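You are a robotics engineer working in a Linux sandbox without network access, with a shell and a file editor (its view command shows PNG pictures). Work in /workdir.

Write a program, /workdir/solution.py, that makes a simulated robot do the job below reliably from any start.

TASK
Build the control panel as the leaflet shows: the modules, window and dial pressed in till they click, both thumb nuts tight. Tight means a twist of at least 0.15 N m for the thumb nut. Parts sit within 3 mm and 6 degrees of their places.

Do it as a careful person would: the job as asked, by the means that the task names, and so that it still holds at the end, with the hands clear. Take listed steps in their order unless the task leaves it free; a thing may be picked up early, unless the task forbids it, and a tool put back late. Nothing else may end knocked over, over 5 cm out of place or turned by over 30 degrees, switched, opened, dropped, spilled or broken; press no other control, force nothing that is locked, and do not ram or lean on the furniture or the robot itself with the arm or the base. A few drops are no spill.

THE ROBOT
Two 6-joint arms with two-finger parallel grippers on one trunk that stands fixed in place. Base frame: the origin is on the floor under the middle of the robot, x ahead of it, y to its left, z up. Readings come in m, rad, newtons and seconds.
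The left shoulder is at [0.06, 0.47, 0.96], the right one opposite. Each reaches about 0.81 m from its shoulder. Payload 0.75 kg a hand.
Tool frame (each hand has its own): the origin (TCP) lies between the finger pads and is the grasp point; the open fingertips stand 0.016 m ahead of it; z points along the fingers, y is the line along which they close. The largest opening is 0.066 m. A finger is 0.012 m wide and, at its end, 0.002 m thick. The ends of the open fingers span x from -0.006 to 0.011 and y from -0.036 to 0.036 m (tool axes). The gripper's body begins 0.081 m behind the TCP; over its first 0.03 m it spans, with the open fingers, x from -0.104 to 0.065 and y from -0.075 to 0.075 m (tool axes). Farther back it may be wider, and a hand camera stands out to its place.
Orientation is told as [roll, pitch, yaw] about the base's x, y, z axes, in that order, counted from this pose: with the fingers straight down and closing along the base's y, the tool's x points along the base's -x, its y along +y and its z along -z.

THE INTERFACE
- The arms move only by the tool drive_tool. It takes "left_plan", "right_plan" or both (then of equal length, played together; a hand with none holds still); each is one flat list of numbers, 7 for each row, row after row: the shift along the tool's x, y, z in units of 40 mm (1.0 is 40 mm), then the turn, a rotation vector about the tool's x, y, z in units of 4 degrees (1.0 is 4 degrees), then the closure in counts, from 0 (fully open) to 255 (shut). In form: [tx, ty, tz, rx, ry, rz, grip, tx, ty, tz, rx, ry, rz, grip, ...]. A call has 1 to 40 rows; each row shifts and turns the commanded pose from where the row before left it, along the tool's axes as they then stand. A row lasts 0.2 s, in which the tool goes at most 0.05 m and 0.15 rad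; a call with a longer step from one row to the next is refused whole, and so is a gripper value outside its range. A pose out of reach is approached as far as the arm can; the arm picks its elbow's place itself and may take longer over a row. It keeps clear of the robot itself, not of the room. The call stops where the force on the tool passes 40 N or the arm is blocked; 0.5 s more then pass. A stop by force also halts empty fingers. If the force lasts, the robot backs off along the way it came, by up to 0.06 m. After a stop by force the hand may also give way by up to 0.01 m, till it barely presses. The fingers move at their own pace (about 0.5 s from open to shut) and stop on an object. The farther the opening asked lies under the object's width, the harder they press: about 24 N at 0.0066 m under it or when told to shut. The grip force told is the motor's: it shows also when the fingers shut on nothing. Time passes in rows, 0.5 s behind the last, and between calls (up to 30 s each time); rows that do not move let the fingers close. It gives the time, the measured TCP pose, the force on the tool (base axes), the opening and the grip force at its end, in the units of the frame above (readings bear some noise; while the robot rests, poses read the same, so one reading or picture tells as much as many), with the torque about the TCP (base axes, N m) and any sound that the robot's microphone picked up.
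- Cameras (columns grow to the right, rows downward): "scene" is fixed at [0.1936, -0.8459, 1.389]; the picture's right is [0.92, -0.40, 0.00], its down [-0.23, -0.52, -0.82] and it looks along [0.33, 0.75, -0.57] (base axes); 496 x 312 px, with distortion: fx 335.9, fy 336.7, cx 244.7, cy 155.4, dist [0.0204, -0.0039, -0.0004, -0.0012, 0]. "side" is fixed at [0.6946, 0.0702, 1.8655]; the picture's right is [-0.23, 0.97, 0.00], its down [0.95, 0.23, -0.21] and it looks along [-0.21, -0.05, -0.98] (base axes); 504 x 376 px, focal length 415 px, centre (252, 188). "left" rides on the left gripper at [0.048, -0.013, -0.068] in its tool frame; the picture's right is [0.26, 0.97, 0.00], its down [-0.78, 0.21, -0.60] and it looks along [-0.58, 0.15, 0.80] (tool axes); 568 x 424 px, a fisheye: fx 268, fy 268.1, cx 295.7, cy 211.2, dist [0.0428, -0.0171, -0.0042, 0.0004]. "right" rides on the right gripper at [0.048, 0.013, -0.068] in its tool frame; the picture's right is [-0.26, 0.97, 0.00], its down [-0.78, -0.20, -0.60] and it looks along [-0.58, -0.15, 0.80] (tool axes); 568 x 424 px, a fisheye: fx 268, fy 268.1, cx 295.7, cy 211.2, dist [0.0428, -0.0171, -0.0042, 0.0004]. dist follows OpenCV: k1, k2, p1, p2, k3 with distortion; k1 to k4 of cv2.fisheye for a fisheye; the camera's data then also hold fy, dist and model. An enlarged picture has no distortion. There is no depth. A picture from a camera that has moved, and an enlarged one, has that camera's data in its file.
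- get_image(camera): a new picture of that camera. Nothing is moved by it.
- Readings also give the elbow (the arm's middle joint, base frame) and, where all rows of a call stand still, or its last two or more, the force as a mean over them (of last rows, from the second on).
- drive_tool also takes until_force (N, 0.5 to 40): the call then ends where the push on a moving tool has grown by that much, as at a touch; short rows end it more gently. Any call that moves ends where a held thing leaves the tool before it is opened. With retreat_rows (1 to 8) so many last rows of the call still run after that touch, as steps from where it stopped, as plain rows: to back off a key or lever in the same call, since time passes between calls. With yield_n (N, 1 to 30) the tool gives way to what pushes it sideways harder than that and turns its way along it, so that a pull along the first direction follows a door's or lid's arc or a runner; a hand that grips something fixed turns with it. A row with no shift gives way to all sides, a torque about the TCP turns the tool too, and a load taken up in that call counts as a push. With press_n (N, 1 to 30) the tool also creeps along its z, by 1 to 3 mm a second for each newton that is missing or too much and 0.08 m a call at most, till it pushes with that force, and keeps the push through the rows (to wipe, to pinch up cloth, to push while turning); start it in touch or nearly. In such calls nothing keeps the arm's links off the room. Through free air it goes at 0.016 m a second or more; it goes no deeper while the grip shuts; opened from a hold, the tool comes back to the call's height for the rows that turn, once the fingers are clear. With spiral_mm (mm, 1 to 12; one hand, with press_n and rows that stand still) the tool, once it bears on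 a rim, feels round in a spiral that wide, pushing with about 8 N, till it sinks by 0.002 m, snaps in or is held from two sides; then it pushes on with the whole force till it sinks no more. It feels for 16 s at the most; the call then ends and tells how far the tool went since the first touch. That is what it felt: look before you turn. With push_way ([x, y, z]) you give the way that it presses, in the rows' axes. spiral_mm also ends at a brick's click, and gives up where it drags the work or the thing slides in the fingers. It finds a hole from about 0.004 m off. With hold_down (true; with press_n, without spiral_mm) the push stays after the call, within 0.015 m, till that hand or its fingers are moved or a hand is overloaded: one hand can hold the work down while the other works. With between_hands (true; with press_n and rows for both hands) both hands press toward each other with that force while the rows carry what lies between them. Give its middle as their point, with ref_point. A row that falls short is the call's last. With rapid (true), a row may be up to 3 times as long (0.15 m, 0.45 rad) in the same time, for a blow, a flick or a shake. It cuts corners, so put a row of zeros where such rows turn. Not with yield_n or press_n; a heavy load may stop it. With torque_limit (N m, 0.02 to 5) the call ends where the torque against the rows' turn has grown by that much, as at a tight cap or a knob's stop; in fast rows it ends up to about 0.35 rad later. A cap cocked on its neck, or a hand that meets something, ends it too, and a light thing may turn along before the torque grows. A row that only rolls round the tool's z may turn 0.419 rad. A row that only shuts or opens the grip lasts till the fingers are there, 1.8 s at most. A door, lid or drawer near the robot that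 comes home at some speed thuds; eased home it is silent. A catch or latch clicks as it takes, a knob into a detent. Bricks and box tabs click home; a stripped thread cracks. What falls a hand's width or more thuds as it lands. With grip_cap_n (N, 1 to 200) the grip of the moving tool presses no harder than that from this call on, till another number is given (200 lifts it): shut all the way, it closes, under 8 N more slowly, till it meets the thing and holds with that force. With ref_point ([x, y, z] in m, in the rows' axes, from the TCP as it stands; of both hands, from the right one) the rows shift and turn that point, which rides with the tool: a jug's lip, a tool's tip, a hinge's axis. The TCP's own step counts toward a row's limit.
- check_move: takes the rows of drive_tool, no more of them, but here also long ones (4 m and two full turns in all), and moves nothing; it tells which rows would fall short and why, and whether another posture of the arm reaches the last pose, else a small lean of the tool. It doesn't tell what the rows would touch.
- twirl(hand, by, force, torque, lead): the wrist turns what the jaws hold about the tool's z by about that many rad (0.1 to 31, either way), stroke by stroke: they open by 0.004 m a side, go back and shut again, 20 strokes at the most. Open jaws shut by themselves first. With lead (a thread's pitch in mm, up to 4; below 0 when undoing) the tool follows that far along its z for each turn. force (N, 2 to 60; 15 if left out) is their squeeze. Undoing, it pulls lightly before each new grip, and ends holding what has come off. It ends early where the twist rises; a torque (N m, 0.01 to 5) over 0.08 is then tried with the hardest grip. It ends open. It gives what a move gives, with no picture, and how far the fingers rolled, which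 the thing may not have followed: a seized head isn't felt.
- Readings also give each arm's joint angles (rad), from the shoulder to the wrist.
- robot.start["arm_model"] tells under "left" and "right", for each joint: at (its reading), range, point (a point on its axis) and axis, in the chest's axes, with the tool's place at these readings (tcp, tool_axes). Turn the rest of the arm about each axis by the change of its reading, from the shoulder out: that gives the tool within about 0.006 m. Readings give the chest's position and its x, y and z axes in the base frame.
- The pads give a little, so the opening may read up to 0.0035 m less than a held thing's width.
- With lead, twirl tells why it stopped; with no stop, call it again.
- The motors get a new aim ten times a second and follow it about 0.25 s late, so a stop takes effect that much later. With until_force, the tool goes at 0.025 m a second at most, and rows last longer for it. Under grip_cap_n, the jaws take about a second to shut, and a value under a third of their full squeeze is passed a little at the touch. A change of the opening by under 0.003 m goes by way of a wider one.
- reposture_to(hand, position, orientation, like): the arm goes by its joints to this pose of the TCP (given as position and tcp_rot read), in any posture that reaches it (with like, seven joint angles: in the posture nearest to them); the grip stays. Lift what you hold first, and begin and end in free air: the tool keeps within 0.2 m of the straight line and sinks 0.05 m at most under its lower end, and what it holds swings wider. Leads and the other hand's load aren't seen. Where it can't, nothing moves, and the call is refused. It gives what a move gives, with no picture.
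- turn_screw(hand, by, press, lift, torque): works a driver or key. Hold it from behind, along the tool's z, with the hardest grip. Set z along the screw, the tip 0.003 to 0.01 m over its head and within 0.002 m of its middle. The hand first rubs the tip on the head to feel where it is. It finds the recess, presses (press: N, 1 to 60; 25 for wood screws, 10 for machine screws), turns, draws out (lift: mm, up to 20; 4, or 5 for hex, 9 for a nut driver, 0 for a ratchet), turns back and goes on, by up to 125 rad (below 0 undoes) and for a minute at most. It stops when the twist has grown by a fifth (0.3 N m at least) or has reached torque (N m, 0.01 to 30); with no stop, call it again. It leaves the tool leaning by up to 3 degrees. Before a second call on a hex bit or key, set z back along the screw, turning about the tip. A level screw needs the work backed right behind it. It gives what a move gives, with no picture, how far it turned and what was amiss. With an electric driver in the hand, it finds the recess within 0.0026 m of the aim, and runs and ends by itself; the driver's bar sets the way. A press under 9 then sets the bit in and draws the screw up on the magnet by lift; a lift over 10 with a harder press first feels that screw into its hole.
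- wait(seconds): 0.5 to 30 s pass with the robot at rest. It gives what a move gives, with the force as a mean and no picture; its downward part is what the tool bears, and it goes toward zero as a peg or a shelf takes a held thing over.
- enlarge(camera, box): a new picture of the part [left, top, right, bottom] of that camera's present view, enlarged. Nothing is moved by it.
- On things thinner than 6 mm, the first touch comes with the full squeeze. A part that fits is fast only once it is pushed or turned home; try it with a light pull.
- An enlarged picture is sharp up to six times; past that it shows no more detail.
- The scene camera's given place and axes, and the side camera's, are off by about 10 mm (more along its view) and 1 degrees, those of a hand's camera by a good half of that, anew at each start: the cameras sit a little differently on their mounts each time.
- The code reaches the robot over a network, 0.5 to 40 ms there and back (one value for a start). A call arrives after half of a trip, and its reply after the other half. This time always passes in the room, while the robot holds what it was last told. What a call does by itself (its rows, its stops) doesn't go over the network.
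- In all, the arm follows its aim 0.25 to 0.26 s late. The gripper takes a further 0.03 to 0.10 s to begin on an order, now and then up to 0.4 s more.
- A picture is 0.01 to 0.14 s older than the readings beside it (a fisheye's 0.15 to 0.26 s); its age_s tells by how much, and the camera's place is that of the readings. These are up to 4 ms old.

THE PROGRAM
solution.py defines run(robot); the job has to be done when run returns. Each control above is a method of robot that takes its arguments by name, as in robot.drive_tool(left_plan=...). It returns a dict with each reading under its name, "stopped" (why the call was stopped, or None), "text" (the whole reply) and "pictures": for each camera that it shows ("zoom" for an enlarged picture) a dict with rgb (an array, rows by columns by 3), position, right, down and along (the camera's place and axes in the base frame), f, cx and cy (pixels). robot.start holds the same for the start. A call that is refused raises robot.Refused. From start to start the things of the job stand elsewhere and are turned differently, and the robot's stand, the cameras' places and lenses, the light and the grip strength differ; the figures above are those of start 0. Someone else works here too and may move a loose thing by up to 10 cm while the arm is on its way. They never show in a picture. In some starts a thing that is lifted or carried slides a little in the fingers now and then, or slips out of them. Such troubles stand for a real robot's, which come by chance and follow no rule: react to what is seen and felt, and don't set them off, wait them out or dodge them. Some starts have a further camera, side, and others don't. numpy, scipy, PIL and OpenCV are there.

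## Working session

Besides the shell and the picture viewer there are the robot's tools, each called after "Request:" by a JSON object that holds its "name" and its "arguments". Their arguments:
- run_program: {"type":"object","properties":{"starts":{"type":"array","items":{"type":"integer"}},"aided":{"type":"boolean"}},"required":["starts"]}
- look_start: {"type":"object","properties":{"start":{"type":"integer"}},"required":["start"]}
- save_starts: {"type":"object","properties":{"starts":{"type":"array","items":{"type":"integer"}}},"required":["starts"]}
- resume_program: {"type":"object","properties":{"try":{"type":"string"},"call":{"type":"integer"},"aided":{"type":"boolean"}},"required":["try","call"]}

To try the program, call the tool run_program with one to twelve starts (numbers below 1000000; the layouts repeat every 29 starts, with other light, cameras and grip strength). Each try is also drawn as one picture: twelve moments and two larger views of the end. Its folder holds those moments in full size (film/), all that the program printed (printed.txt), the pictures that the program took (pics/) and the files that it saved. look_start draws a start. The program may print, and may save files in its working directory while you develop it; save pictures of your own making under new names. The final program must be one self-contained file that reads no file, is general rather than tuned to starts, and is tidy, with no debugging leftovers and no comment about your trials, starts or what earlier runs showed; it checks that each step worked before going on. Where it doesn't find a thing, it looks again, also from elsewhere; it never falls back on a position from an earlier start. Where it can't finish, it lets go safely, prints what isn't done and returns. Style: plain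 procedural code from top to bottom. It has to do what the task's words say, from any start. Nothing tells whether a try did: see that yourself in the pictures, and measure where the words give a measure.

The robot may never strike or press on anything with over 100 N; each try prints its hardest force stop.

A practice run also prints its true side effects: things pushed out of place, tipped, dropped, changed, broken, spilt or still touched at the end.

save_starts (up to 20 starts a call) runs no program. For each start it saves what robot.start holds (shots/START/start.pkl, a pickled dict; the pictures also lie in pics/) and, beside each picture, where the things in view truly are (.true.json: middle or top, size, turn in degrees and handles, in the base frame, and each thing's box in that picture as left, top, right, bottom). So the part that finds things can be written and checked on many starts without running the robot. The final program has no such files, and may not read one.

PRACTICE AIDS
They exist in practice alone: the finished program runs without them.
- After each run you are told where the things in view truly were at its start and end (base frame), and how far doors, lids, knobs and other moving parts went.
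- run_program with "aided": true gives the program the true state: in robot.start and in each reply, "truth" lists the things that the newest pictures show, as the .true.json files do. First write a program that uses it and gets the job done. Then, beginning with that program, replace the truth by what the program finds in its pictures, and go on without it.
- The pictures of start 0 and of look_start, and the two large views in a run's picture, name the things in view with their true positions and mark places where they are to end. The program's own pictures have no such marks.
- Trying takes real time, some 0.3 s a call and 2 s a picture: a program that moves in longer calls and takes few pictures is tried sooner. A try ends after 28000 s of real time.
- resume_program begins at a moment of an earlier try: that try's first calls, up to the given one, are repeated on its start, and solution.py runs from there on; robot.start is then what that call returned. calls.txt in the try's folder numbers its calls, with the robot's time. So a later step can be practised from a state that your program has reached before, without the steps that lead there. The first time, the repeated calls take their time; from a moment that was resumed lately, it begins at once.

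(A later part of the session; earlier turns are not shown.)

```bash
cd /workdir; cat dev/e16.py; for d in runs/028_*; do echo == $d; grep -E "TRIAL|TRUE " $d/notes.txt | cut -c1-170; done
```

```text
VARIANTS='AHLT'
def slide_var(bench,goal,var,rng):
    hold = bench["hold"]; arm, thing = hold["arm"], hold["thing"]; zones=danger_zones(height_map(bench, [thing]))
    home=(bench['home']-goal[:3,3])@goal[:3,:2]; inward = unit((arm["shoulder"] - goal[:3, 3]) @ goal[:3, :2])
    ways = np.array([[x, y] for x in (-1, 1) for y in (-1, 1)]) if thing['folds'] else [inward,-inward]
    def cost(way):
        tools = np.array([entry_pose(thing, goal, way, 1, ahead, 0) for ahead in (-9, 2)]) @ hold["grip"]
        return .5*strain(arm, tools).max() + crowding(zones, tools[1], hold["width"]) - 1.5 * (unit(way) @ inward) ** 2-(unit(way)@home)/.01
    way=min(ways,key=cost); forward = unit(goal[:3, :2] @ way); T=1.6 if var=='T' else 1
    def tool_at(t,a,h): return entry_pose(thing, goal, way, t*T,a,h) @ hold["grip"]
    back=-4 if var=='A' else -3.5; dip=-3
    approach(arm, tool_at(1, back - 1, 4), 2, 8 * Z)
    if var=='A':
        drawing = [(1, back, 0, 0, 0), *[(1, a, dip, 0, 0.5) for a in np.linspace(back, 3.5, 6)]]
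        righting = [(t, 3.5, -3, 1, 1) for t in (0.8, 0.6, 0.4, 0.2, 0, -0.12)]+[(0,3,-4,1,0)]
    else:
        drawing = [(1, back, 0, 0, 0), *[(1, a, dip, 0, 0.5) for a in np.linspace(back, 3, 6)]]
        if var=='L' and thing['folds']: drawing=drawing[:2]+[(1,np.array([back,a]),dip,0,.5) for a in np.linspace(back,2,5)[1:]]+[(1,np.array([a,b]),dip,0,.5) for a,b in np.linspace([back,2],[3,3],6)[1:]]
        elif var=='L': drawing = [(1, back, 0, 0, 0), *[(1, a, h, 0, 0.5) for a,h in np.linspace([back,-1.5], [3,-2.5], 6)]]
        righting = [(t, a, -3, 1, 1) for t,a in np.linspace([.85,3.5],[0,7],7)]+[(0,7,-4,1,0.5)]
    out=[]
    for stages in (drawing[:2], drawing[2:], righting):
        push(arm, [(tool_at(*place), along * forward - down * Z) for *place, down, along in stages])
        d=difference(tool_pose(arm) @ inverse(hold["grip"]), entry_pose(thing, goal, way, T*stages[-1][0], 0, 0))[:3] / MM
        out.append(np.array([d@forward,d@np.cross(Z,forward),d[2]]))
    note('TRIAL',var,thing['name'],arm['name'],'lean',np.arccos(-tool_pose(arm)[2,2])/DEG,'along',unit(way)@inward,way*1.,*out)
real_put=put_in_seat
def put_in_seat(bench,seat,which):
    hold = bench["hold"]; arm, thing = hold["arm"], hold["thing"]; rng=np.random.default_rng(LOG[0].n)
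    if is_large(thing) or thing.get('tested'): return real_put(bench,seat,which)
    thing['tested']=True; bench['home']=goals_of(bench, thing, seat)[which][:3,3]; bench['sounds'][:]=['due']*(thing['name'] in CLICKING)
    for k,var in enumerate(list(rng.permutation(list(VARIANTS)))+list(rng.permutation(list(VARIANTS)))):
        over = hover_over(thing, goals_of(bench, thing, seat)[which], hold["grip"])
        if k: move(arm, over, rest=2)
        else: travel(bench, arm, over)
        check_hold(bench); sight_panel(bench, look(arm, goals_of(bench, thing, seat)[0][:3, 3], 0.11))
        goal = goals_of(bench, thing, seat)[which]
        if goal[2, 2] < 0:
            which, upright = which - 1, goals_of(bench, thing, seat)[which - 1]
            goal, hold["grip"] = upright, inverse(upright) @ goal @ hold["grip"]
        slide_var(bench,goal,var,rng); truth(arm,thing['name'])
        if 'snap' in bench['sounds']: return release(bench, arm, opening(hold["width"], 3))
        relax(arm); lift(arm,.015)
    real_put(bench,seat,which)
ONLY=[0,1,4,5,7]
== runs/028_start1
== runs/028_start11
95    TRUE circuit board [0. 0.] foot 8.00 yaw 0.00 tilt 0 housing [0.529, -0.011] -92.00
125 TRIAL L selector switch left lean 20.93 along 0.99 [-1. -1.] [-5.5 0. -1.8] [ 1.7 0. -2.4] [ 9.2 0.4 -4.2]
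126    TRUE selector switch [-85.3 -0.4] foot 11.00 yaw -2.00 tilt 0 housing [0.508, -0.014] -95.00
175 TRIAL H coding plug right lean 9.81 along -1.00 [ 1. -1.] [-2.1 -0.3 4.7] [ 4.9 0.5 -0.6] [11.9 -0.3 -0.5]
176    TRUE coding plug [86.3 -3.5] foot 14.00 yaw 177.00 tilt 1 housing [0.49, -0.048] -93.00
185 TRIAL T coding plug right lean 9.47 along -1.00 [ 1. -1.] [-2.5 -0.2 2.1] [ 4.5 -0. -4. ] [ 9.6 -0. -4.9]
186    TRUE coding plug [87.4 -4.4] foot 9.00 yaw 177.00 tilt 1 housing [0.49, -0.048] -93.00
195 TRIAL A coding plug right lean 9.47 along -1.00 [ 1. -1.] [-3.2 -0.1 3.1] [ 5.3 0.1 -3. ] [ 4.1 0. -4.2]
196    TRUE coding plug [91.6 -9.2] foot 10.00 yaw 177.00 tilt 1 housing [0.49, -0.048] -93.00
205 TRIAL L coding plug right lean 9.75 along -1.00 [ 1. -1.] [-2. -0.6 2.3] [ 4.7 0.6 -3.5] [ 9.9 0.6 -5.4]
206    TRUE coding plug [86.4 -5.5] foot 9.00 yaw 177.00 tilt 1 housing [0.49, -0.048] -93.00
216 TRIAL H coding plug right lean 9.74 along -1.00 [ 1. -1.] [-2.6 0.6 2.7] [ 4.4 0.1 -3.1] [10.2 0.5 -5.2]
217    TRUE coding plug [86.4 -4.5] foot 9.00 yaw 177.00 tilt 1 housing [0.49, -0.048] -93.00
226 TRIAL A coding plug right lean 9.57 along -1.00 [ 1. -1.] [-4.2 0.9 2.9] [ 5.8 0.7 -2.3] [ 3.3 0.1 -4.7]
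227    TRUE coding plug [91.6 -9.2] foot 9.00 yaw 177.00 tilt 1 housing [0.49, -0.048] -93.00
237 TRIAL T coding plug right lean 9.74 along -1.00 [ 1. -1.] [-2.6 1. 1.8] [ 5. 1.1 -3. ] [ 9.9 1.1 -5.2]
238    TRUE coding plug [86.4 -5.5] foot 9.00 yaw 177.00 tilt 1 housing [0.49, -0.048] -93.00
247 TRIAL L coding plug right lean 9.43 along -1.00 [ 1. -1.] [-2.9 0. 2.6] [ 5.6 0.5 -3.3] [10.7 0.7 -5.2]
248    TRUE coding plug [86.4 -4.5] foot 9.00 yaw 177.00 tilt 1 housing [0.49, -0.048] -93.00
== runs/028_start14
== runs/028_start15
95    TRUE circuit board [0. 0.] foot 8.00 yaw 0.00 tilt 0 housing [0.506, -0.086] -90.00
120 TRIAL L selector switch left lean 28.55 along 1.00 [1. 1.] [-3. -0.3 -2.9] [ 3.9 0.3 -4. ] [10.1 -0.6 -4.8]
121    TRUE selector switch [-86. 0.5] foot 11.00 yaw -1.00 tilt 1 housing [0.501, -0.08] -89.00
135 TRIAL H selector switch left lean 30.55 along -0.02 [-1. 1.] [-4.8 -0.2 -2.1] [-2.9 -0.1 -3.3] [ 6.2 -1.6 -5.3]
136    TRUE selector switch [-85. 0.] foot 10.00 yaw 0.00 tilt 0 housing [0.501, -0.09] -90.00
175 TRIAL A coding plug right lean 2.17 along -0.97 [ 1. -1.] [-4.9 0.5 -1.9] [ 3.6 0.2 -3.6] [ 4.3 0.1 -4.1]
176    TRUE coding plug [123.5 -30.2] foot 11.00 yaw 179.00 tilt 0 housing [0.504, -0.087] -89.00
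185 TRIAL H coding plug right lean 1.76 along -0.97 [ 1. -1.] [-3.3 0.4 -2.3] [ 3.4 0. -3.9] [ 8.6 -0.3 -5.4]
186    TRUE coding plug [124.6 -26.2] foot 10.00 yaw 179.00 tilt 1 housing [0.507, -0.081] -89.00
223 TRIAL A grey button right lean 19.80 along 1.00 [-0.3 -1. ] [-4.6 0.2 -2.7] [ 2.3 -0.1 -2.1] [ 3.1 -0.1 -2.9]
224    TRUE grey button [-22.5 -26.6] foot 17.00 yaw -56.00 tilt 0 housing [0.507, -0.082] -89.00
236 TRIAL T grey button right lean 20.29 along 1.00 [-0.3 -1. ] [-4.4 0.1 -0.5] [ 2.1 0.1 -2.3] [ 4.7 -0.2 -1.7]
237    TRUE grey button [-22. -27.3] foot 18.00 yaw -56.00 tilt 0 housing [0.505, -0.083] -88.00
247 TRIAL H grey button right lean 19.20 along -1.00 [0.3 1. ] [-3.4 0.5 -2.3] [ 1.6 0.3 -3.6] [ 4.8 -1.1 -8. ]
248    TRUE grey button [-24.4 -23.6] foot 12.00 yaw -55.00 tilt 1 housing [0.507, -0.082] -89.00
259 TRIAL L grey button right lean 20.07 along 1.00 [-0.3 -1. ] [-0.5 -0.7 -5.5] [ 3. 0.7 -2.4] [ 5.6 0.6 -2.3]
260    TRUE grey button [-21. -27.3] foot 19.00 yaw -57.00 tilt 0 housing [0.505, -0.084] -88.00
270 TRIAL H grey button right lean 19.06 along -1.00 [0.3 1. ] [-3.7 0.5 -2.2] [ 1.3 -0.6 -4.7] [ 5.3 -0.6 -8.8]
271    TRUE grey button [-25.4 -24.6] foot 11.00 yaw -55.00 tilt 1 housing [0.508, -0.083] -89.00
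282 TRIAL A grey button right lean 19.21 along 1.00 [-0.3 -1. ] [-5. -0.2 -2.5] [ 2.9 -0.2 -3.8] [ 3.5 0.8 -5.7]
283    TRUE grey button [-23.8 -23.2] foot 14.00 yaw -57.00 tilt 1 housing [0.504, -0.086] -88.00
295 TRIAL L grey button right lean 18.98 along -1.00 [0.3 1. ] [-2.8 -0.3 -2. ] [ 0.7 -0.6 -4.8] [ 4.5 -0.3 -9.2]
296    TRUE grey button [-24.4 -23.6] foot 11.00 yaw -55.00 tilt 1 housing [0.506, -0.086] -89.00
307 TRIAL T grey button right lean 19.06 along -1.00 [0.3 1. ] [-1.5 1.2 -2.7] [ 1.3 0.5 -5.5] [ 5. -0.7 -8.9]
308    TRUE grey button [-25.4 -23.6] foot 11.00 yaw -56.00 tilt 1 housing [0.509, -0.085] -89.00
326    TRUE grey button [-22.5 -25.6] foot 10.00 yaw -56.00 tilt 0 housing [0.51, -0.085] -89.00
== runs/028_start16
97    TRUE circuit board [-0. 1.] foot 8.00 yaw 0.00 tilt 0 housing [0.52, -0.011] -92.00
127 TRIAL A selector switch left lean 18.57 along 1.00 [1. 1.] [-5.7 0.4 -1.7] [ 4.6 -0. -2.1] [ 6.2 0.4 -4.1]
128    TRUE selector switch [-84. -0.5] foot 10.00 yaw 89.00 tilt 0 housing [0.501, -0.027] -89.00
165 TRIAL A coding plug right lean 4.64 along 0.99 [ 1. -1.] [-5.7 -0.7 -1.2] [ 3.5 -0.8 -1.5] [ 4. -0.5 -3.9]
166    TRUE coding plug [124.5 -29.2] foot 10.00 yaw 0.00 tilt 1 housing [0.499, -0.03] -89.00
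188 TRIAL H relay left lean 21.66 along -0.10 [-1. 1.] [-1.9 -2. -0.7] [ 3. -1.5 -1.7] [ 9.5 -0.1 1.8]
189    TRUE relay [-123.5 28.2] foot 14.00 yaw 180.00 tilt 4 housing [0.503, -0.027] -89.00
199 TRIAL T relay left lean 21.48 along -0.09 [-1. 1.] [-3.9 -0.8 -1.7] [ 2.2 -0.3 -2.9] [ 8.8 0. -0.4]
200    TRUE relay [-123.7 28.5] foot 12.00 yaw 180.00 tilt 6 housing [0.508, -0.023] -87.00
212 TRIAL A relay left lean 22.50 along -0.07 [-1. 1.] [-1.9 -0.3 -1.1] [ 2.2 -0.6 -2. ] [11.5 -0.1 -1.2]
213    TRUE relay [-122.8 30.8] foot 11.00 yaw 179.00 tilt 9 housing [0.513, -0.016] -85.00
222 TRIAL L relay left lean 22.12 along -0.05 [-1. 1.] [-2.5 -0.2 -1.4] [ 2.5 -0.5 -2.2] [ 9.2 -0.2 -2.1]
223    TRUE relay [-124. 28.9] foot 11.00 yaw 180.00 tilt 9 housing [0.515, -0.012] -85.00
232 TRIAL L relay left lean 22.73 along 0.05 [ 1. -1.] [-6.7 1.7 2.6] [-4.6 1. 1.5] [8. 3.5 1.3]
233    TRUE relay [-115.9 26.3] foot 14.00 yaw 180.00 tilt 9 housing [0.511, -0.014] -84.00
246 TRIAL A relay left lean 22.35 along -0.02 [-1. 1.] [-3.8 -2.2 -0.7] [-2.3 -1.9 -1.1] [ 7.9 -0.5 -1.1]
247    TRUE relay [-122.2 30.1] foot 11.00 yaw 179.00 tilt 9 housing [0.511, -0.011] -83.00
258 TRIAL H relay left lean 22.18 along -0.02 [-1. 1.] [-4.4 -1.6 -0.9] [-2.6 -2.3 -1.5] [ 8. -0.9 -2.4]
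259    TRUE relay [-123.5 28.3] foot 10.00 yaw 180.00 tilt 10 housing [0.513, -0.008] -83.00
270 TRIAL T relay left lean 22.39 along -0.00 [-1. 1.] [-5.1 -2. -2.2] [-3.5 -1.8 -3. ] [ 6.8 -2.4 -0.3]
271    TRUE relay [-123.2 28.4] foot 12.00 yaw 180.00 tilt 10 housing [0.514, -0.005] -82.00
285    TRUE relay [-120.9 29.3] foot 12.00 yaw 179.00 tilt 13 housing [0.517, 0.0] -81.00
303    TRUE relay [-122.1 27.6] foot 11.00 yaw 180.00 tilt 0 housing [0.517, 0.003] -80.00
== runs/028_start17
94    TRUE circuit board [0. 0.] foot 8.00 yaw 0.00 tilt 0 housing [0.509, -0.187] -91.00
131 TRIAL L selector switch right lean 18.87 along 1.00 [-1. -1.] [-6.3 -1.1 -1.1] [ 2.4 -0.4 -1. ] [ 7. -1.1 -0.8]
132    TRUE selector switch [-84. 0.] foot 13.00 yaw 178.00 tilt 0 housing [0.505, -0.191] -90.00
142 TRIAL H selector switch right lean 17.60 along -0.99 [1. 1.] [-2.3 0.1 -0.3] [ 4.4 1.2 -2.2] [10.4 -0.8 -1.2]
143    TRUE selector switch [-86.1 2.5] foot 12.00 yaw 180.00 tilt 2 housing [0.508, -0.188] -91.00
152 TRIAL T selector switch right lean 19.37 along 1.00 [-1. -1.] [-4. -0.7 -3.2] [ 2.6 0.2 -1.4] [ 8.1 0.2 -1.6]
153    TRUE selector switch [-84. 0.] foot 13.00 yaw 178.00 tilt 0 housing [0.504, -0.194] -90.00
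165 TRIAL A selector switch right lean 17.82 along -0.99 [1. 1.] [-3.6 -0.1 -0.6] [ 5. 0.6 -2.2] [ 6.5 0.5 -1. ]
166    TRUE selector switch [-86. 1.5] foot 12.00 yaw 180.00 tilt 2 housing [0.505, -0.191] -91.00
177 TRIAL L selector switch right lean 19.45 along -1.00 [1. 1.] [-4.4 -0.1 -1.8] [ 3.2 -0.1 -3.3] [ 9.9 0.6 -2. ]
178    TRUE selector switch [-86.1 1. ] foot 13.00 yaw 181.00 tilt 0 housing [0.51, -0.185] -92.00
187 TRIAL T selector switch right lean 20.59 along 1.00 [-1. -1.] [-3.5 0.9 -2.9] [ 2.5 -0.4 -1.9] [ 7.1 -0.9 -1.6]
188    TRUE selector switch [-85. -1.5] foot 13.00 yaw 179.00 tilt 1 housing [0.507, -0.189] -91.00
197 TRIAL H selector switch right lean 19.30 along -1.00 [1. 1.] [-4.1 0.8 -2.1] [ 2.7 -0.2 -3.6] [10.4 -1.5 -2.3]
198    TRUE selector switch [-86.1 -0. ] foot 13.00 yaw 181.00 tilt 0 housing [0.511, -0.185] -92.00
208 TRIAL A selector switch right lean 17.98 along 1.00 [-1. -1.] [-6.7 2.1 -1. ] [ 3. -1.4 -1.3] [ 2.6 -1.5 -1.1]
209    TRUE selector switch [-86. 1.5] foot 12.00 yaw 179.00 tilt 1 housing [0.508, -0.187] -91.00
224    TRUE selector switch [-84. 1.5] foot 12.00 yaw 180.00 tilt 2 housing [0.507, -0.189] -91.00
243    TRUE selector switch [-86. 0.] foot 11.00 yaw 180.00 tilt 0 housing [0.504, -0.193] -90.00
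285    TRUE selector switch [-86. -1.] foot 11.00 yaw 180.00 tilt 0 housing [0.502, -0.2] -90.00
335 TRIAL H coding plug right lean 0.64 along -0.89 [ 1. -1.] [-2.2 -1.4 -1.9] [ 4.9 -2. -3.8] [10.1 -3.9 -4.2]
336    TRUE coding plug [124.2 -26.3] foot 10.00 yaw -1.00 tilt 0 housing [0.507, -0.196] -88.00
373 TRIAL A relay right lean 27.80 along -0.13 [1. 1.] [-2.5 0. -1.6] [ 3.7 0.7 -3.7] [ 7.6 1.6 -0.9]
374    TRUE relay [-121.1 28.2] foot 13.00 yaw 180.00 tilt 3 housing [0.513, -0.199] -88.00
383 TRIAL L relay right lean 27.64 along 0.99 [ 1. -1.] [-5.9 1.1 -1.5] [2.1 0.6 0.2] [8. 1.6 0.2]
384    TRUE relay [-115.1 27. ] foot 14.00 yaw 180.00 tilt 3 housing [0.51, -0.2] -88.00
396 TRIAL T relay right lean 27.27 along -0.14 [1. 1.] [-0.8 1.2 -1. ] [ 0.6 0.1 -3.6] [11.2 0. -2.1]
397    TRUE relay [-120.5 27.1] foot 12.00 yaw 181.00 tilt 3 housing [0.516, -0.207] -89.00
407 TRIAL H relay right lean 27.43 along -0.14 [1. 1.] [-4.1 0.9 -1.6] [ 0.5 -0.3 -4.2] [10.5 -0.3 -1.6]
408    TRUE relay [-121. 27.] foot 12.00 yaw 181.00 tilt 3 housing [0.52, -0.214] -90.00
417 TRIAL L relay right lean 27.64 along 0.99 [ 1. -1.] [-5.7 0. -1. ] [2.5 1.1 0. ] [ 6.9 1.4 -0.1]
418    TRUE relay [-115.5 27. ] foot 14.00 yaw 180.00 tilt 3 housing [0.517, -0.216] -89.00
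429 TRIAL H relay right lean 27.44 along -0.15 [1. 1.] [-3.1 -1.8 -1.9] [ 1.1 0.9 -3.5] [ 9.2 0.8 -2.3]
430    TRUE relay [-121. 28.] foot 12.00 yaw 181.00 tilt 3 housing [0.521, -0.222] -90.00
439 TRIAL A relay right lean 27.71 along 0.15 [-1. -1.] [-7. -2.3 -0.1] [-6.9 -1.8 -0. ] [ 4. -0.7 -0.8]
440    TRUE relay [-123.5 29.2] foot 14.00 yaw 181.00 tilt 3 housing [0.518, -0.221] -89.00
451 TRIAL T relay right lean 28.23 along 0.16 [-1. -1.] [-6.7 -2.8 4.5] [-5.4 -1.6 4.4] [ 4.4 -0. -0. ]
452    TRUE relay [-123.6 30.5] foot 14.00 yaw 179.00 tilt 3 housing [0.515, -0.22] -87.00
468    TRUE relay [-121.5 29.1] foot 14.00 yaw 183.00 tilt 4 housing [0.519, -0.223] -89.00
488    TRUE relay [-121.7 28.4] foot 11.00 yaw 180.00 tilt 0 housing [0.522, -0.225] -87.00
539 TRIAL T grey button right lean 0.46 along -1.00 [-0.5 0.9] [-2.5 -0.5 -4.4] [ 2.9 -0.6 -4. ] [ 4.8 -0.3 -9.5]
540    TRUE grey button [-24.3 -24.8] foot 10.00 yaw 65.00 tilt 0 housing [0.523, -0.223] -87.00
549 TRIAL A grey button right lean 1.00 along 1.00 [ 0.5 -0.9] [-2.9 1. -2.6] [ 2.1 0.2 -1.6] [ 1.7 0.8 -2.1]
550    TRUE grey button [-22.4 -25.9] foot 18.00 yaw 64.00 tilt 0 housing [0.522, -0.223] -87.00
561 TRIAL H grey button right lean 0.24 along -1.00 [-0.5 0.9] [-4.3 -1.2 -1.2] [ 1.7 -0.3 -4.7] [ 5.3 -0.2 -7.4]
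562    TRUE grey button [-24.3 -23.8] foot 12.00 yaw 64.00 tilt 1 housing [0.525, -0.222] -87.00
< truncated lines 168-256 >
...] foot 18.00 yaw 223.00 tilt 1 housing [0.543, -0.055] -92.00
490 TRIAL T grey button right lean 29.45 along 1.00 [ 0.7 -0.7] [-1.7 -0.6 -4.1] [ 3.1 -0.1 -1.4] [ 5.5 -0.5 -0.8]
491    TRUE grey button [-22. -27.8] foot 19.00 yaw 223.00 tilt 0 housing [0.542, -0.055] -92.00
500 TRIAL L grey button right lean 29.05 along 1.00 [ 0.7 -0.7] [-1.7 -0.4 -3.2] [ 2.5 0.2 -0.9] [ 5.5 -1.1 -0.4]
501    TRUE grey button [-21. -29.8] foot 19.00 yaw 223.00 tilt 1 housing [0.54, -0.056] -92.00
511 TRIAL A grey button right lean 28.55 along -1.00 [-0.7 0.7] [-3.7 -0.1 -1.3] [ 2.7 0.1 -1.9] [ 1.3 0. -5.1]
512    TRUE grey button [-24.1 -25.9] foot 14.00 yaw 224.00 tilt 1 housing [0.541, -0.055] -92.00
526    TRUE grey button [-24.1 -25.9] foot 10.00 yaw 224.00 tilt 0 housing [0.539, -0.056] -92.00
== runs/028_start4
99    TRUE circuit board [0. 0.] foot 8.00 yaw 0.00 tilt 0 housing [0.563, -0.026] -91.00
131 TRIAL T selector switch left lean 28.89 along 0.99 [-1. 1.] [-3.8 -0. -3.4] [ 4.3 -0.5 -2.7] [10. 1.3 -4.2]
132    TRUE selector switch [-85.1 0.5] foot 11.00 yaw 269.00 tilt 0 housing [0.546, -0.027] -93.00
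182 TRIAL H coding plug right lean 11.38 along 1.00 [-1. 1.] [-5.8 -1.3 2.6] [ 0.6 -1.7 2.4] [ 3.5 -1.8 3.4]
183    TRUE coding plug [ 79.6 -16.2] foot 19.00 yaw 178.00 tilt 3 housing [0.528, -0.077] -92.00
192 TRIAL L coding plug right lean 9.11 along 1.00 [-1. 1.] [-3.4 -0.2 -4.1] [ 1.6 -1. -1. ] [ 4.7 -0.6 0.3]
193    TRUE coding plug [ 77. -11.7] foot 15.00 yaw 179.00 tilt 1 housing [0.527, -0.082] -94.00
203 TRIAL T coding plug right lean 8.69 along 1.00 [-1. 1.] [-3.2 -0.6 -4.3] [ 2.9 0.5 -1.6] [5.6 0.2 0.3]
204    TRUE coding plug [ 76.1 -13.7] foot 15.00 yaw 179.00 tilt 1 housing [0.528, -0.084] -94.00
213 TRIAL A coding plug right lean 8.14 along 1.00 [-1. 1.] [-4.4 1.4 -4.3] [ 4.1 2. -2. ] [4. 1.3 0.2]
214    TRUE coding plug [ 75.2 -10.5] foot 15.00 yaw 180.00 tilt 1 housing [0.528, -0.085] -95.00
224 TRIAL A coding plug right lean 7.82 along 1.00 [-1. 1.] [-4.2 1. -4.3] [ 4.4 1.7 -2.8] [ 5.6 2.7 -4.3]
225    TRUE coding plug [ 76.2 -10.4] foot 11.00 yaw 180.00 tilt 1 housing [0.528, -0.085] -95.00
235 TRIAL H coding plug right lean 8.62 along 1.00 [-1. 1.] [-3.1 1.1 -5.4] [ 3.9 1.8 -2.7] [ 6.9 2.9 -3. ]
236    TRUE coding plug [ 78.3 -11.2] foot 12.00 yaw 180.00 tilt 1 housing [0.528, -0.085] -95.00
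247 TRIAL T coding plug right lean 8.46 along 1.00 [-1. 1.] [-3.6 0.9 -5.1] [ 4.3 2.3 -2.8] [6.6 1.3 0. ]
248    TRUE coding plug [ 76.6 -11.1] foot 15.00 yaw 182.00 tilt 1 housing [0.528, -0.085] -96.00
258 TRIAL L coding plug right lean 8.61 along 1.00 [-1. 1.] [-3.4 0.9 -4.9] [ 4.1 2. -3.1] [ 7.3 2.9 -3. ]
259    TRUE coding plug [78.5 -9.9] foot 12.00 yaw 181.00 tilt 1 housing [0.528, -0.085] -96.00
297    TRUE coding plug [124.2 -27.1] foot 10.00 yaw 182.00 tilt 0 housing [0.528, -0.089] -97.00
333 TRIAL L grey button right lean 20.50 along 1.00 [ 1. -0.2] [-2.2 0.1 -3.6] [ 1.7 0.5 -1.8] [ 2.9 0.6 -1.1]
334    TRUE grey button [-21.8 -27.9] foot 19.00 yaw -49.00 tilt 2 housing [0.528, -0.089] -97.00
345 TRIAL H grey button right lean 19.30 along 1.00 [ 1. -0.2] [-2.1 0.2 -5.9] [ 1.5 -0.5 -1.6] [ 2.9 1. -1.3]
346    TRUE grey button [-22.2 -27.5] foot 19.00 yaw -50.00 tilt 1 housing [0.528, -0.09] -96.00
358 TRIAL A grey button right lean 18.16 along 1.00 [ 1. -0.2] [-4. 0.5 -2.2] [ 1.7 1.3 -2.2] [ 1.5 1. -2.7]
359    TRUE grey button [-23.3 -26.6] foot 17.00 yaw -50.00 tilt 0 housing [0.528, -0.091] -96.00
369 TRIAL T grey button right lean 18.54 along 1.00 [ 1. -0.2] [-1.7 0.8 -6. ] [ 1.9 0.2 -1.6] [ 2.5 0.4 -0.9]
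370    TRUE grey button [-21.3 -27.4] foot 19.00 yaw -50.00 tilt 0 housing [0.528, -0.091] -96.00
381 TRIAL L grey button right lean 18.95 along 1.00 [ 1. -0.2] [-1.9 0.8 -3.8] [ 1.3 0.2 -1.8] [ 2.5 0.3 -0.9]
382    TRUE grey button [-21.3 -27.4] foot 19.00 yaw -50.00 tilt 1 housing [0.528, -0.091] -96.00
394 TRIAL T grey button right lean 18.52 along 1.00 [ 1. -0.2] [-1.7 0.5 -5.9] [ 1.9 0.5 -1.8] [ 2.5 0.6 -0.8]
395    TRUE grey button [-21.2 -28.4] foot 19.00 yaw -50.00 tilt 1 housing [0.528, -0.091] -96.00
405 TRIAL A grey button right lean 17.83 along 1.00 [ 1. -0.2] [-4.9 -0. -1.8] [ 1.1 0.2 -1.7] [ 0.7 0.4 -1.8]
406    TRUE grey button [-22.4 -26.5] foot 17.00 yaw -50.00 tilt 0 housing [0.528, -0.091] -96.00
416 TRIAL H grey button right lean 18.35 along 1.00 [ 1. -0.2] [-2. 0.7 -4.3] [ 2.1 1.2 -2. ] [ 3.2 0.7 -1.4]
417    TRUE grey button [-21.3 -27.4] foot 18.00 yaw -50.00 tilt 1 housing [0.528, -0.092] -96.00
433    TRUE grey button [-22.5 -25.5] foot 10.00 yaw -51.00 tilt 0 housing [0.527, -0.093] -96.00
== runs/028_start5
118    TRUE circuit board [-0. -1.] foot 8.00 yaw 0.00 tilt 0 housing [0.507, -0.026] -90.00
166    TRUE circuit board [-1. 0.] foot 8.00 yaw 0.00 tilt 0 housing [0.505, -0.031] -90.00
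185 TRIAL L selector switch left lean 21.40 along 1.00 [-1. 1.] [-4.4 0.4 -1.6] [ 4.7 -1.4 -2. ] [10. 0.4 -3.9]
186    TRUE selector switch [-85.1 -0. ] foot 10.00 yaw -1.00 tilt 2 housing [0.499, -0.025] -88.00
197 TRIAL T selector switch left lean 21.22 along -1.00 [ 1. -1.] [-5.1 0. -2.3] [ 3.2 1.3 -4. ] [ 8.8 0.6 -5. ]
198    TRUE selector switch [-85. -0.5] foot 9.00 yaw 1.00 tilt 1 housing [0.502, -0.03] -89.00
234 TRIAL A coding plug right lean 0.19 along 0.99 [ 1. -1.] [-7. -0.7 -0.9] [ 2.9 -0.4 -0.9] [ 4.1 -0.2 -3.2]
235    TRUE coding plug [124.5 -27.2] foot 10.00 yaw 1.00 tilt 0 housing [0.5, -0.032] -89.00
256 TRIAL T relay left lean 22.06 along -0.09 [ 1. -1.] [-2. -0.8 -1.1] [ 1.8 1. -3.2] [ 9.8 1.8 -3.1]
257    TRUE relay [-123. 27.] foot 11.00 yaw 180.00 tilt 3 housing [0.504, -0.026] -90.00
267 TRIAL H relay left lean 21.85 along -0.11 [ 1. -1.] [-4.4 0.4 -2.2] [ 2.1 -0.1 -2.5] [ 9.6 0.7 -3.1]
268    TRUE relay [-123. 28.] foot 11.00 yaw 180.00 tilt 3 housing [0.507, -0.019] -90.00
279 TRIAL A relay left lean 21.22 along -0.13 [ 1. -1.] [-3.4 -1.3 0.2] [ 0.5 -0. -3.9] [ 5.5 1. -2.3]
280    TRUE relay [-122.5 25.9] foot 11.00 yaw 181.00 tilt 2 housing [0.509, -0.013] -91.00
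289 TRIAL L relay left lean 22.12 along 0.14 [-1. 1.] [-4.6 -0.2 -1.3] [-0.9 -0.3 -1.4] [ 1.8 -0.2 -0.4]
290    TRUE relay [-121. 29.] foot 13.00 yaw 180.00 tilt 3 housing [0.506, -0.014] -90.00
299 TRIAL T relay left lean 21.46 along -0.12 [ 1. -1.] [-2.2 0.1 -2.7] [ 2. 0.1 -2.7] [ 8.9 1.5 -4.4]
300    TRUE relay [-123. 28.] foot 10.00 yaw 180.00 tilt 2 housing [0.509, -0.008] -90.00
310 TRIAL A relay left lean 22.17 along -0.14 [ 1. -1.] [-3.1 0.9 -2.1] [ 1.4 0.6 -2.1] [ 7.6 2.4 -3.7]
311    TRUE relay [-122. 28.] foot 11.00 yaw 180.00 tilt 3 housing [0.511, -0.001] -90.00
321 TRIAL L relay left lean 22.35 along 0.15 [-1. 1.] [-4.3 0.2 -1.4] [-0.9 -0.4 -1.5] [ 8.5 0.8 -2.9]
322    TRUE relay [-120.5 28.1] foot 12.00 yaw 178.00 tilt 3 housing [0.506, -0.008] -89.00
335 TRIAL H relay left lean 21.56 along -0.13 [ 1. -1.] [-2.4 -0.6 -1.7] [ 2.1 0.6 -2.9] [ 7.5 1.2 -4.7]
336    TRUE relay [-123. 27.] foot 10.00 yaw 180.00 tilt 2 housing [0.508, -0.004] -90.00
354    TRUE relay [-123. 27.] foot 11.00 yaw 180.00 tilt 0 housing [0.51, 0.002] -90.00
382 TRIAL H grey button right lean 42.62 along 1.00 [-0.8 -0.6] [-1.6 -0.4 -5.7] [ 1.6 -0.4 -1.7] [ 4.8 -0.3 -1.5]
383    TRUE grey button [-22. -27.] foot 18.00 yaw 240.00 tilt 2 housing [0.508, 0.0] -90.00
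395 TRIAL L grey button right lean 39.39 along 1.00 [-0.8 -0.6] [-3.1 0.9 -1.2] [ 1.7 -0.6 -1.7] [ 5. 0. -1.7]
396    TRUE grey button [-22.5 -26.6] foot 18.00 yaw 240.00 tilt 1 housing [0.506, -0.003] -89.00
406 TRIAL T grey button right lean 41.63 along -1.00 [0.8 0.6] [-3.6 -0.7 -2. ] [ 1.6 -0.1 -4.6] [ 4.4 -0.9 -9.1]
407    TRUE grey button [-23.4 -23.6] foot 10.00 yaw 240.00 tilt 1 housing [0.507, -0.001] -89.00
418 TRIAL A grey button right lean 39.33 along 1.00 [-0.8 -0.6] [-0.5 -0.7 -5.7] [ 2.7 -0.9 -1.3] [ 2.8 -0.7 -0.2]
419    TRUE grey button [-23.5 -25.6] foot 19.00 yaw 241.00 tilt 1 housing [0.506, -0.004] -89.00
430 TRIAL L grey button right lean 42.59 along -1.00 [0.8 0.6] [-3.9 -0.8 -1.8] [ 1.4 -0.8 -2. ] [ 8.8 -1.2 -0.6]
431    TRUE grey button [-28.3 -19.5] foot 19.00 yaw 241.00 tilt 2 housing [0.507, -0.003] -89.00
442 TRIAL A grey button right lean 39.27 along 1.00 [-0.8 -0.6] [-2.9 0.6 -2.8] [ 3.1 -0.2 -1.5] [ 3.8 0.1 -2.6]
443    TRUE grey button [-22.5 -26.6] foot 17.00 yaw 241.00 tilt 1 housing [0.507, -0.004] -89.00
454 TRIAL T grey button right lean 42.20 along -1.00 [0.8 0.6] [-3.9 -0.4 -1.8] [ 1.9 -1.3 -2. ] [ 7.2 -0.6 -1.7]
455    TRUE grey button [-25.4 -23.6] foot 18.00 yaw 241.00 tilt 2 housing [0.509, -0.002] -89.00
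466 TRIAL H grey button right lean 39.55 along 1.00 [-0.8 -0.6] [-2. 1. -3.] [ 2.7 0.2 -1.7] [ 6.9 0.9 -0.9]
467    TRUE grey button [-18.5 -26.7] foot 19.00 yaw 241.00 tilt 1 housing [0.508, -0.003] -89.00
484    TRUE grey button [-23.4 -24.6] foot 10.00 yaw 241.00 tilt 0 housing [0.508, -0.004] -89.00
== runs/028_start8
96    TRUE circuit board [13.1 -4.8] foot 30.00 yaw 3.00 tilt 3 housing [0.571, -0.011] -91.00
== runs/028_start9
110    TRUE circuit board [ 1. -1.] foot 6.00 yaw 1.00 tilt 5 housing [0.51, -0.036] -88.00
152    TRUE circuit board [0. 0.] foot 8.00 yaw 0.00 tilt 0 housing [0.512, -0.035] -84.00
176 TRIAL A selector switch left lean 17.84 along 1.00 [ 1. -1.] [-5.5 1.3 -1.2] [ 4.8 0.1 -2.1] [ 5. 0.6 -2.7]
177    TRUE selector switch [-85.6 0.4] foot 10.00 yaw 89.00 tilt 1 housing [0.509, -0.033] -83.00
188 TRIAL T selector switch left lean 16.96 along 1.00 [ 1. -1.] [-4.1 0.3 -1.8] [ 2.9 -0.2 -1.5] [10.4 0.4 -3. ]
189    TRUE selector switch [-85.7 -0.6] foot 10.00 yaw 90.00 tilt 0 housing [0.507, -0.03] -83.00
225 TRIAL T coding plug right lean 3.46 along 0.96 [ 1. -1.] [-4.7 1. -1.8] [ 3.2 -1.5 -1. ] [ 6.5 -0.2 -0.5]
226    TRUE coding plug [125.7 -28.3] foot 12.00 yaw 1.00 tilt 1 housing [0.504, -0.034] -84.00
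236 TRIAL H coding plug right lean 3.35 along 0.97 [ 1. -1.] [-3.5 -1.2 -3.3] [ 3.3 -0.2 -2.1] [ 8. -1.5 -3.4]
237    TRUE coding plug [125.9 -29.1] foot 12.00 yaw 1.00 tilt 1 housing [0.5, -0.038] -85.00
246 TRIAL L coding plug right lean 2.55 along -0.24 [1. 1.] [-5. 0.2 -1.2] [ 2.1 0.4 -1.8] [ 7.2 -0.3 -2. ]
247    TRUE coding plug [124.7 -28.2] foot 12.00 yaw -1.00 tilt 0 housing [0.502, -0.043] -84.00
257 TRIAL A coding plug right lean 1.93 along 0.97 [ 1. -1.] [-4.8 -0.3 -2.8] [ 4. -1.1 -1.9] [ 4.8 -0.9 -3.3]
258    TRUE coding plug [125. -28.] foot 12.00 yaw 1.00 tilt 0 housing [0.499, -0.046] -85.00
267 TRIAL H coding plug right lean 1.45 along -0.97 [-1. 1.] [-2.2 -0.1 -1.6] [ 3.6 -0.3 -2. ] [ 8.6 -0.3 -2.2]
268    TRUE coding plug [122.9 -27. ] foot 12.00 yaw -1.00 tilt 1 housing [0.502, -0.041] -84.00
278 TRIAL A coding plug right lean 2.57 along -0.26 [1. 1.] [-4.5 -0.3 -2.1] [ 2.2 0.3 -2.8] [ 6.5 -0.5 -2.8]
279    TRUE coding plug [123.4 -29.3] foot 12.00 yaw -1.00 tilt 0 housing [0.505, -0.045] -83.00
288 TRIAL T coding plug right lean 3.10 along 0.96 [ 1. -1.] [-3.3 -0.6 -3. ] [ 3.1 0.3 -1.9] [ 8.2 -1. -2.4]
289    TRUE coding plug [124.5 -30.2] foot 12.00 yaw 1.00 tilt 1 housing [0.502, -0.05] -84.00
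299 TRIAL L coding plug right lean 2.66 along -0.96 [-1. 1.] [-3.2 -0.6 -1.6] [ 4. -1.2 -2.3] [ 9. -1.1 -2.2]
300    TRUE coding plug [123.8 -27.1] foot 12.00 yaw 0.00 tilt 0 housing [0.505, -0.045] -84.00
314    TRUE coding plug [129.7 -28.7] foot 14.00 yaw 0.00 tilt 1 housing [0.505, -0.045] -84.00
331    TRUE coding plug [123.6 -29.1] foot 11.00 yaw 0.00 tilt 0 housing [0.503, -0.047] -84.00
361 TRIAL T relay left lean 27.47 along 0.03 [ 1. -1.] [-4.8 -0.2 -1.9] [ 2.5 0.3 -2.8] [ 6.8 0.7 -1.3]
362    TRUE relay [-123.4 29.3] foot 12.00 yaw 179.00 tilt 1 housing [0.506, -0.045] -83.00
372 TRIAL H relay left lean 30.26 along 0.05 [ 1. -1.] [-4.5 -0.1 -0.5] [ 1.6 0.7 -2.5] [12.1 0.6 -0.4]
373    TRUE relay [-124.2 28.6] foot 12.00 yaw 179.00 tilt 4 housing [0.512, -0.036] -82.00
382 TRIAL A relay left lean 36.67 along 0.06 [ 1. -1.] [-2.4 -1.9 -0.9] [ 0.7 0.6 -3.1] [10.2 -1.9 1.7]
383    TRUE relay [-123.7 30.7] foot 14.00 yaw 179.00 tilt 4 housing [0.516, -0.03] -81.00
392 TRIAL L relay left lean 43.41 along -1.00 [-1. -1.] [-3.2 0.6 1.4] [ 3.8 1.2 -1.1] [12.4 2.3 4.3]
393    TRUE relay [-118. 34.9] foot 18.00 yaw 180.00 tilt 2 housing [0.518, -0.032] -81.00
402 TRIAL T relay left lean 44.03 along -1.00 [-1. -1.] [-3. -1.3 -1.1] [ 3.3 -1. -2.2] [13.7 -2.5 5.7]
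403    TRUE relay [-118.5 33.5] foot 18.00 yaw 182.00 tilt 4 housing [0.512, -0.038] -85.00
416 TRIAL L relay left lean 50.81 along -1.00 [-1. -1.] [-0.9 1.1 3.7] [4.1 1.1 0.4] [13.1 2.8 7.3]
417    TRUE relay [-112.5 39. ] foot 21.00 yaw 179.00 tilt 3 housing [0.512, -0.037] -84.00
430 TRIAL H relay left lean 50.43 along -1.00 [-1. -1.] [-2.5 1.4 5. ] [4.7 1.9 0.5] [13.4 3.5 7. ]
431    TRUE relay [-114.4 40.2] foot 20.00 yaw 180.00 tilt 2 housing [0.511, -0.037] -84.00
469    TRUE relay [-121.5 28. ] foot 12.00 yaw 178.00 tilt 1 housing [0.514, -0.031] -83.00
482    TRUE relay [-122.1 28.4] foot 12.00 yaw 179.00 tilt 4 housing [0.521, -0.025] -81.00
495    TRUE relay [-127.8 30.4] foot 14.00 yaw 180.00 tilt 1 housing [0.523, -0.023] -81.00
533    TRUE relay [-121.9 27.8] foot 10.00 yaw 179.00 tilt 0 housing [0.518, -0.028] -79.00
591 TRIAL H grey button right lean 39.33 along 1.00 [-1. -0.1] [-3.8 -0.5 -2.1] [ 1.8 -1.1 -2.7] [ 5. -0.7 -1.9]
592    TRUE grey button [-22.8 -28.2] foot 18.00 yaw -55.00 tilt 0 housing [0.516, -0.03] -79.00
603 TRIAL L grey button right lean 39.03 along -1.00 [1. 0.1] [-2.4 0.6 -1.2] [ 4. -0.1 -1.5] [ 8.2 0.1 -0.9]
604    TRUE grey button [-27.7 -22.1] foot 19.00 yaw -55.00 tilt 1 housing [0.518, -0.028] -79.00
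614 TRIAL T grey button right lean 39.17 along 1.00 [-1. -0.1] [-3.9 -0.1 -3. ] [ 1.4 0.3 -2.5] [ 4.5 -0.3 -1.8]
615    TRUE grey button [-23.6 -27. ] foot 18.00 yaw -56.00 tilt 0 housing [0.516, -0.028] -79.00
625 TRIAL A grey button right lean 38.87 along 1.00 [-1. -0.1] [-4.3 0.9 -2. ] [ 2.6 0. -1.6] [ 1.7 0.6 -2.8]
626    TRUE grey button [-24.6 -26.8] foot 17.00 yaw -55.00 tilt 1 housing [0.516, -0.029] -79.00
638 TRIAL T grey button right lean 38.95 along -1.00 [1. 0.1] [-2.8 0.9 -3.2] [ 3.4 -0.2 -2.1] [ 7.9 -0.5 -1.3]
639    TRUE grey button [-26.7 -22.3] foot 19.00 yaw -56.00 tilt 0 housing [0.518, -0.026] -79.00
649 TRIAL A grey button right lean 38.65 along 1.00 [-1. -0.1] [-3.9 -0.6 -2.2] [ 2.4 0.3 -1.9] [ 2.5 0. -2.3]
650    TRUE grey button [-23.6 -27. ] foot 18.00 yaw -56.00 tilt 1 housing [0.518, -0.026] -79.00
660 TRIAL H grey button right lean 39.17 along 1.00 [-1. -0.1] [-3.8 -1.2 -1.9] [ 1.6 -0.6 -1.6] [ 4. 0.1 -1.5]
661    TRUE grey button [-23.6 -27. ] foot 18.00 yaw -56.00 tilt 1 housing [0.516, -0.028] -79.00
671 TRIAL L grey button right lean 38.92 along 1.00 [-1. -0.1] [-2.7 -1.2 -2.6] [ 1.9 0.3 -1.6] [ 4.4 0.8 -1.7]
672    TRUE grey button [-22.6 -27.2] foot 18.00 yaw -56.00 tilt 1 housing [0.514, -0.029] -79.00
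686    TRUE grey button [-23.4 -26. ] foot 10.00 yaw -55.00 tilt 0 housing [0.516, -0.028] -79.00
```

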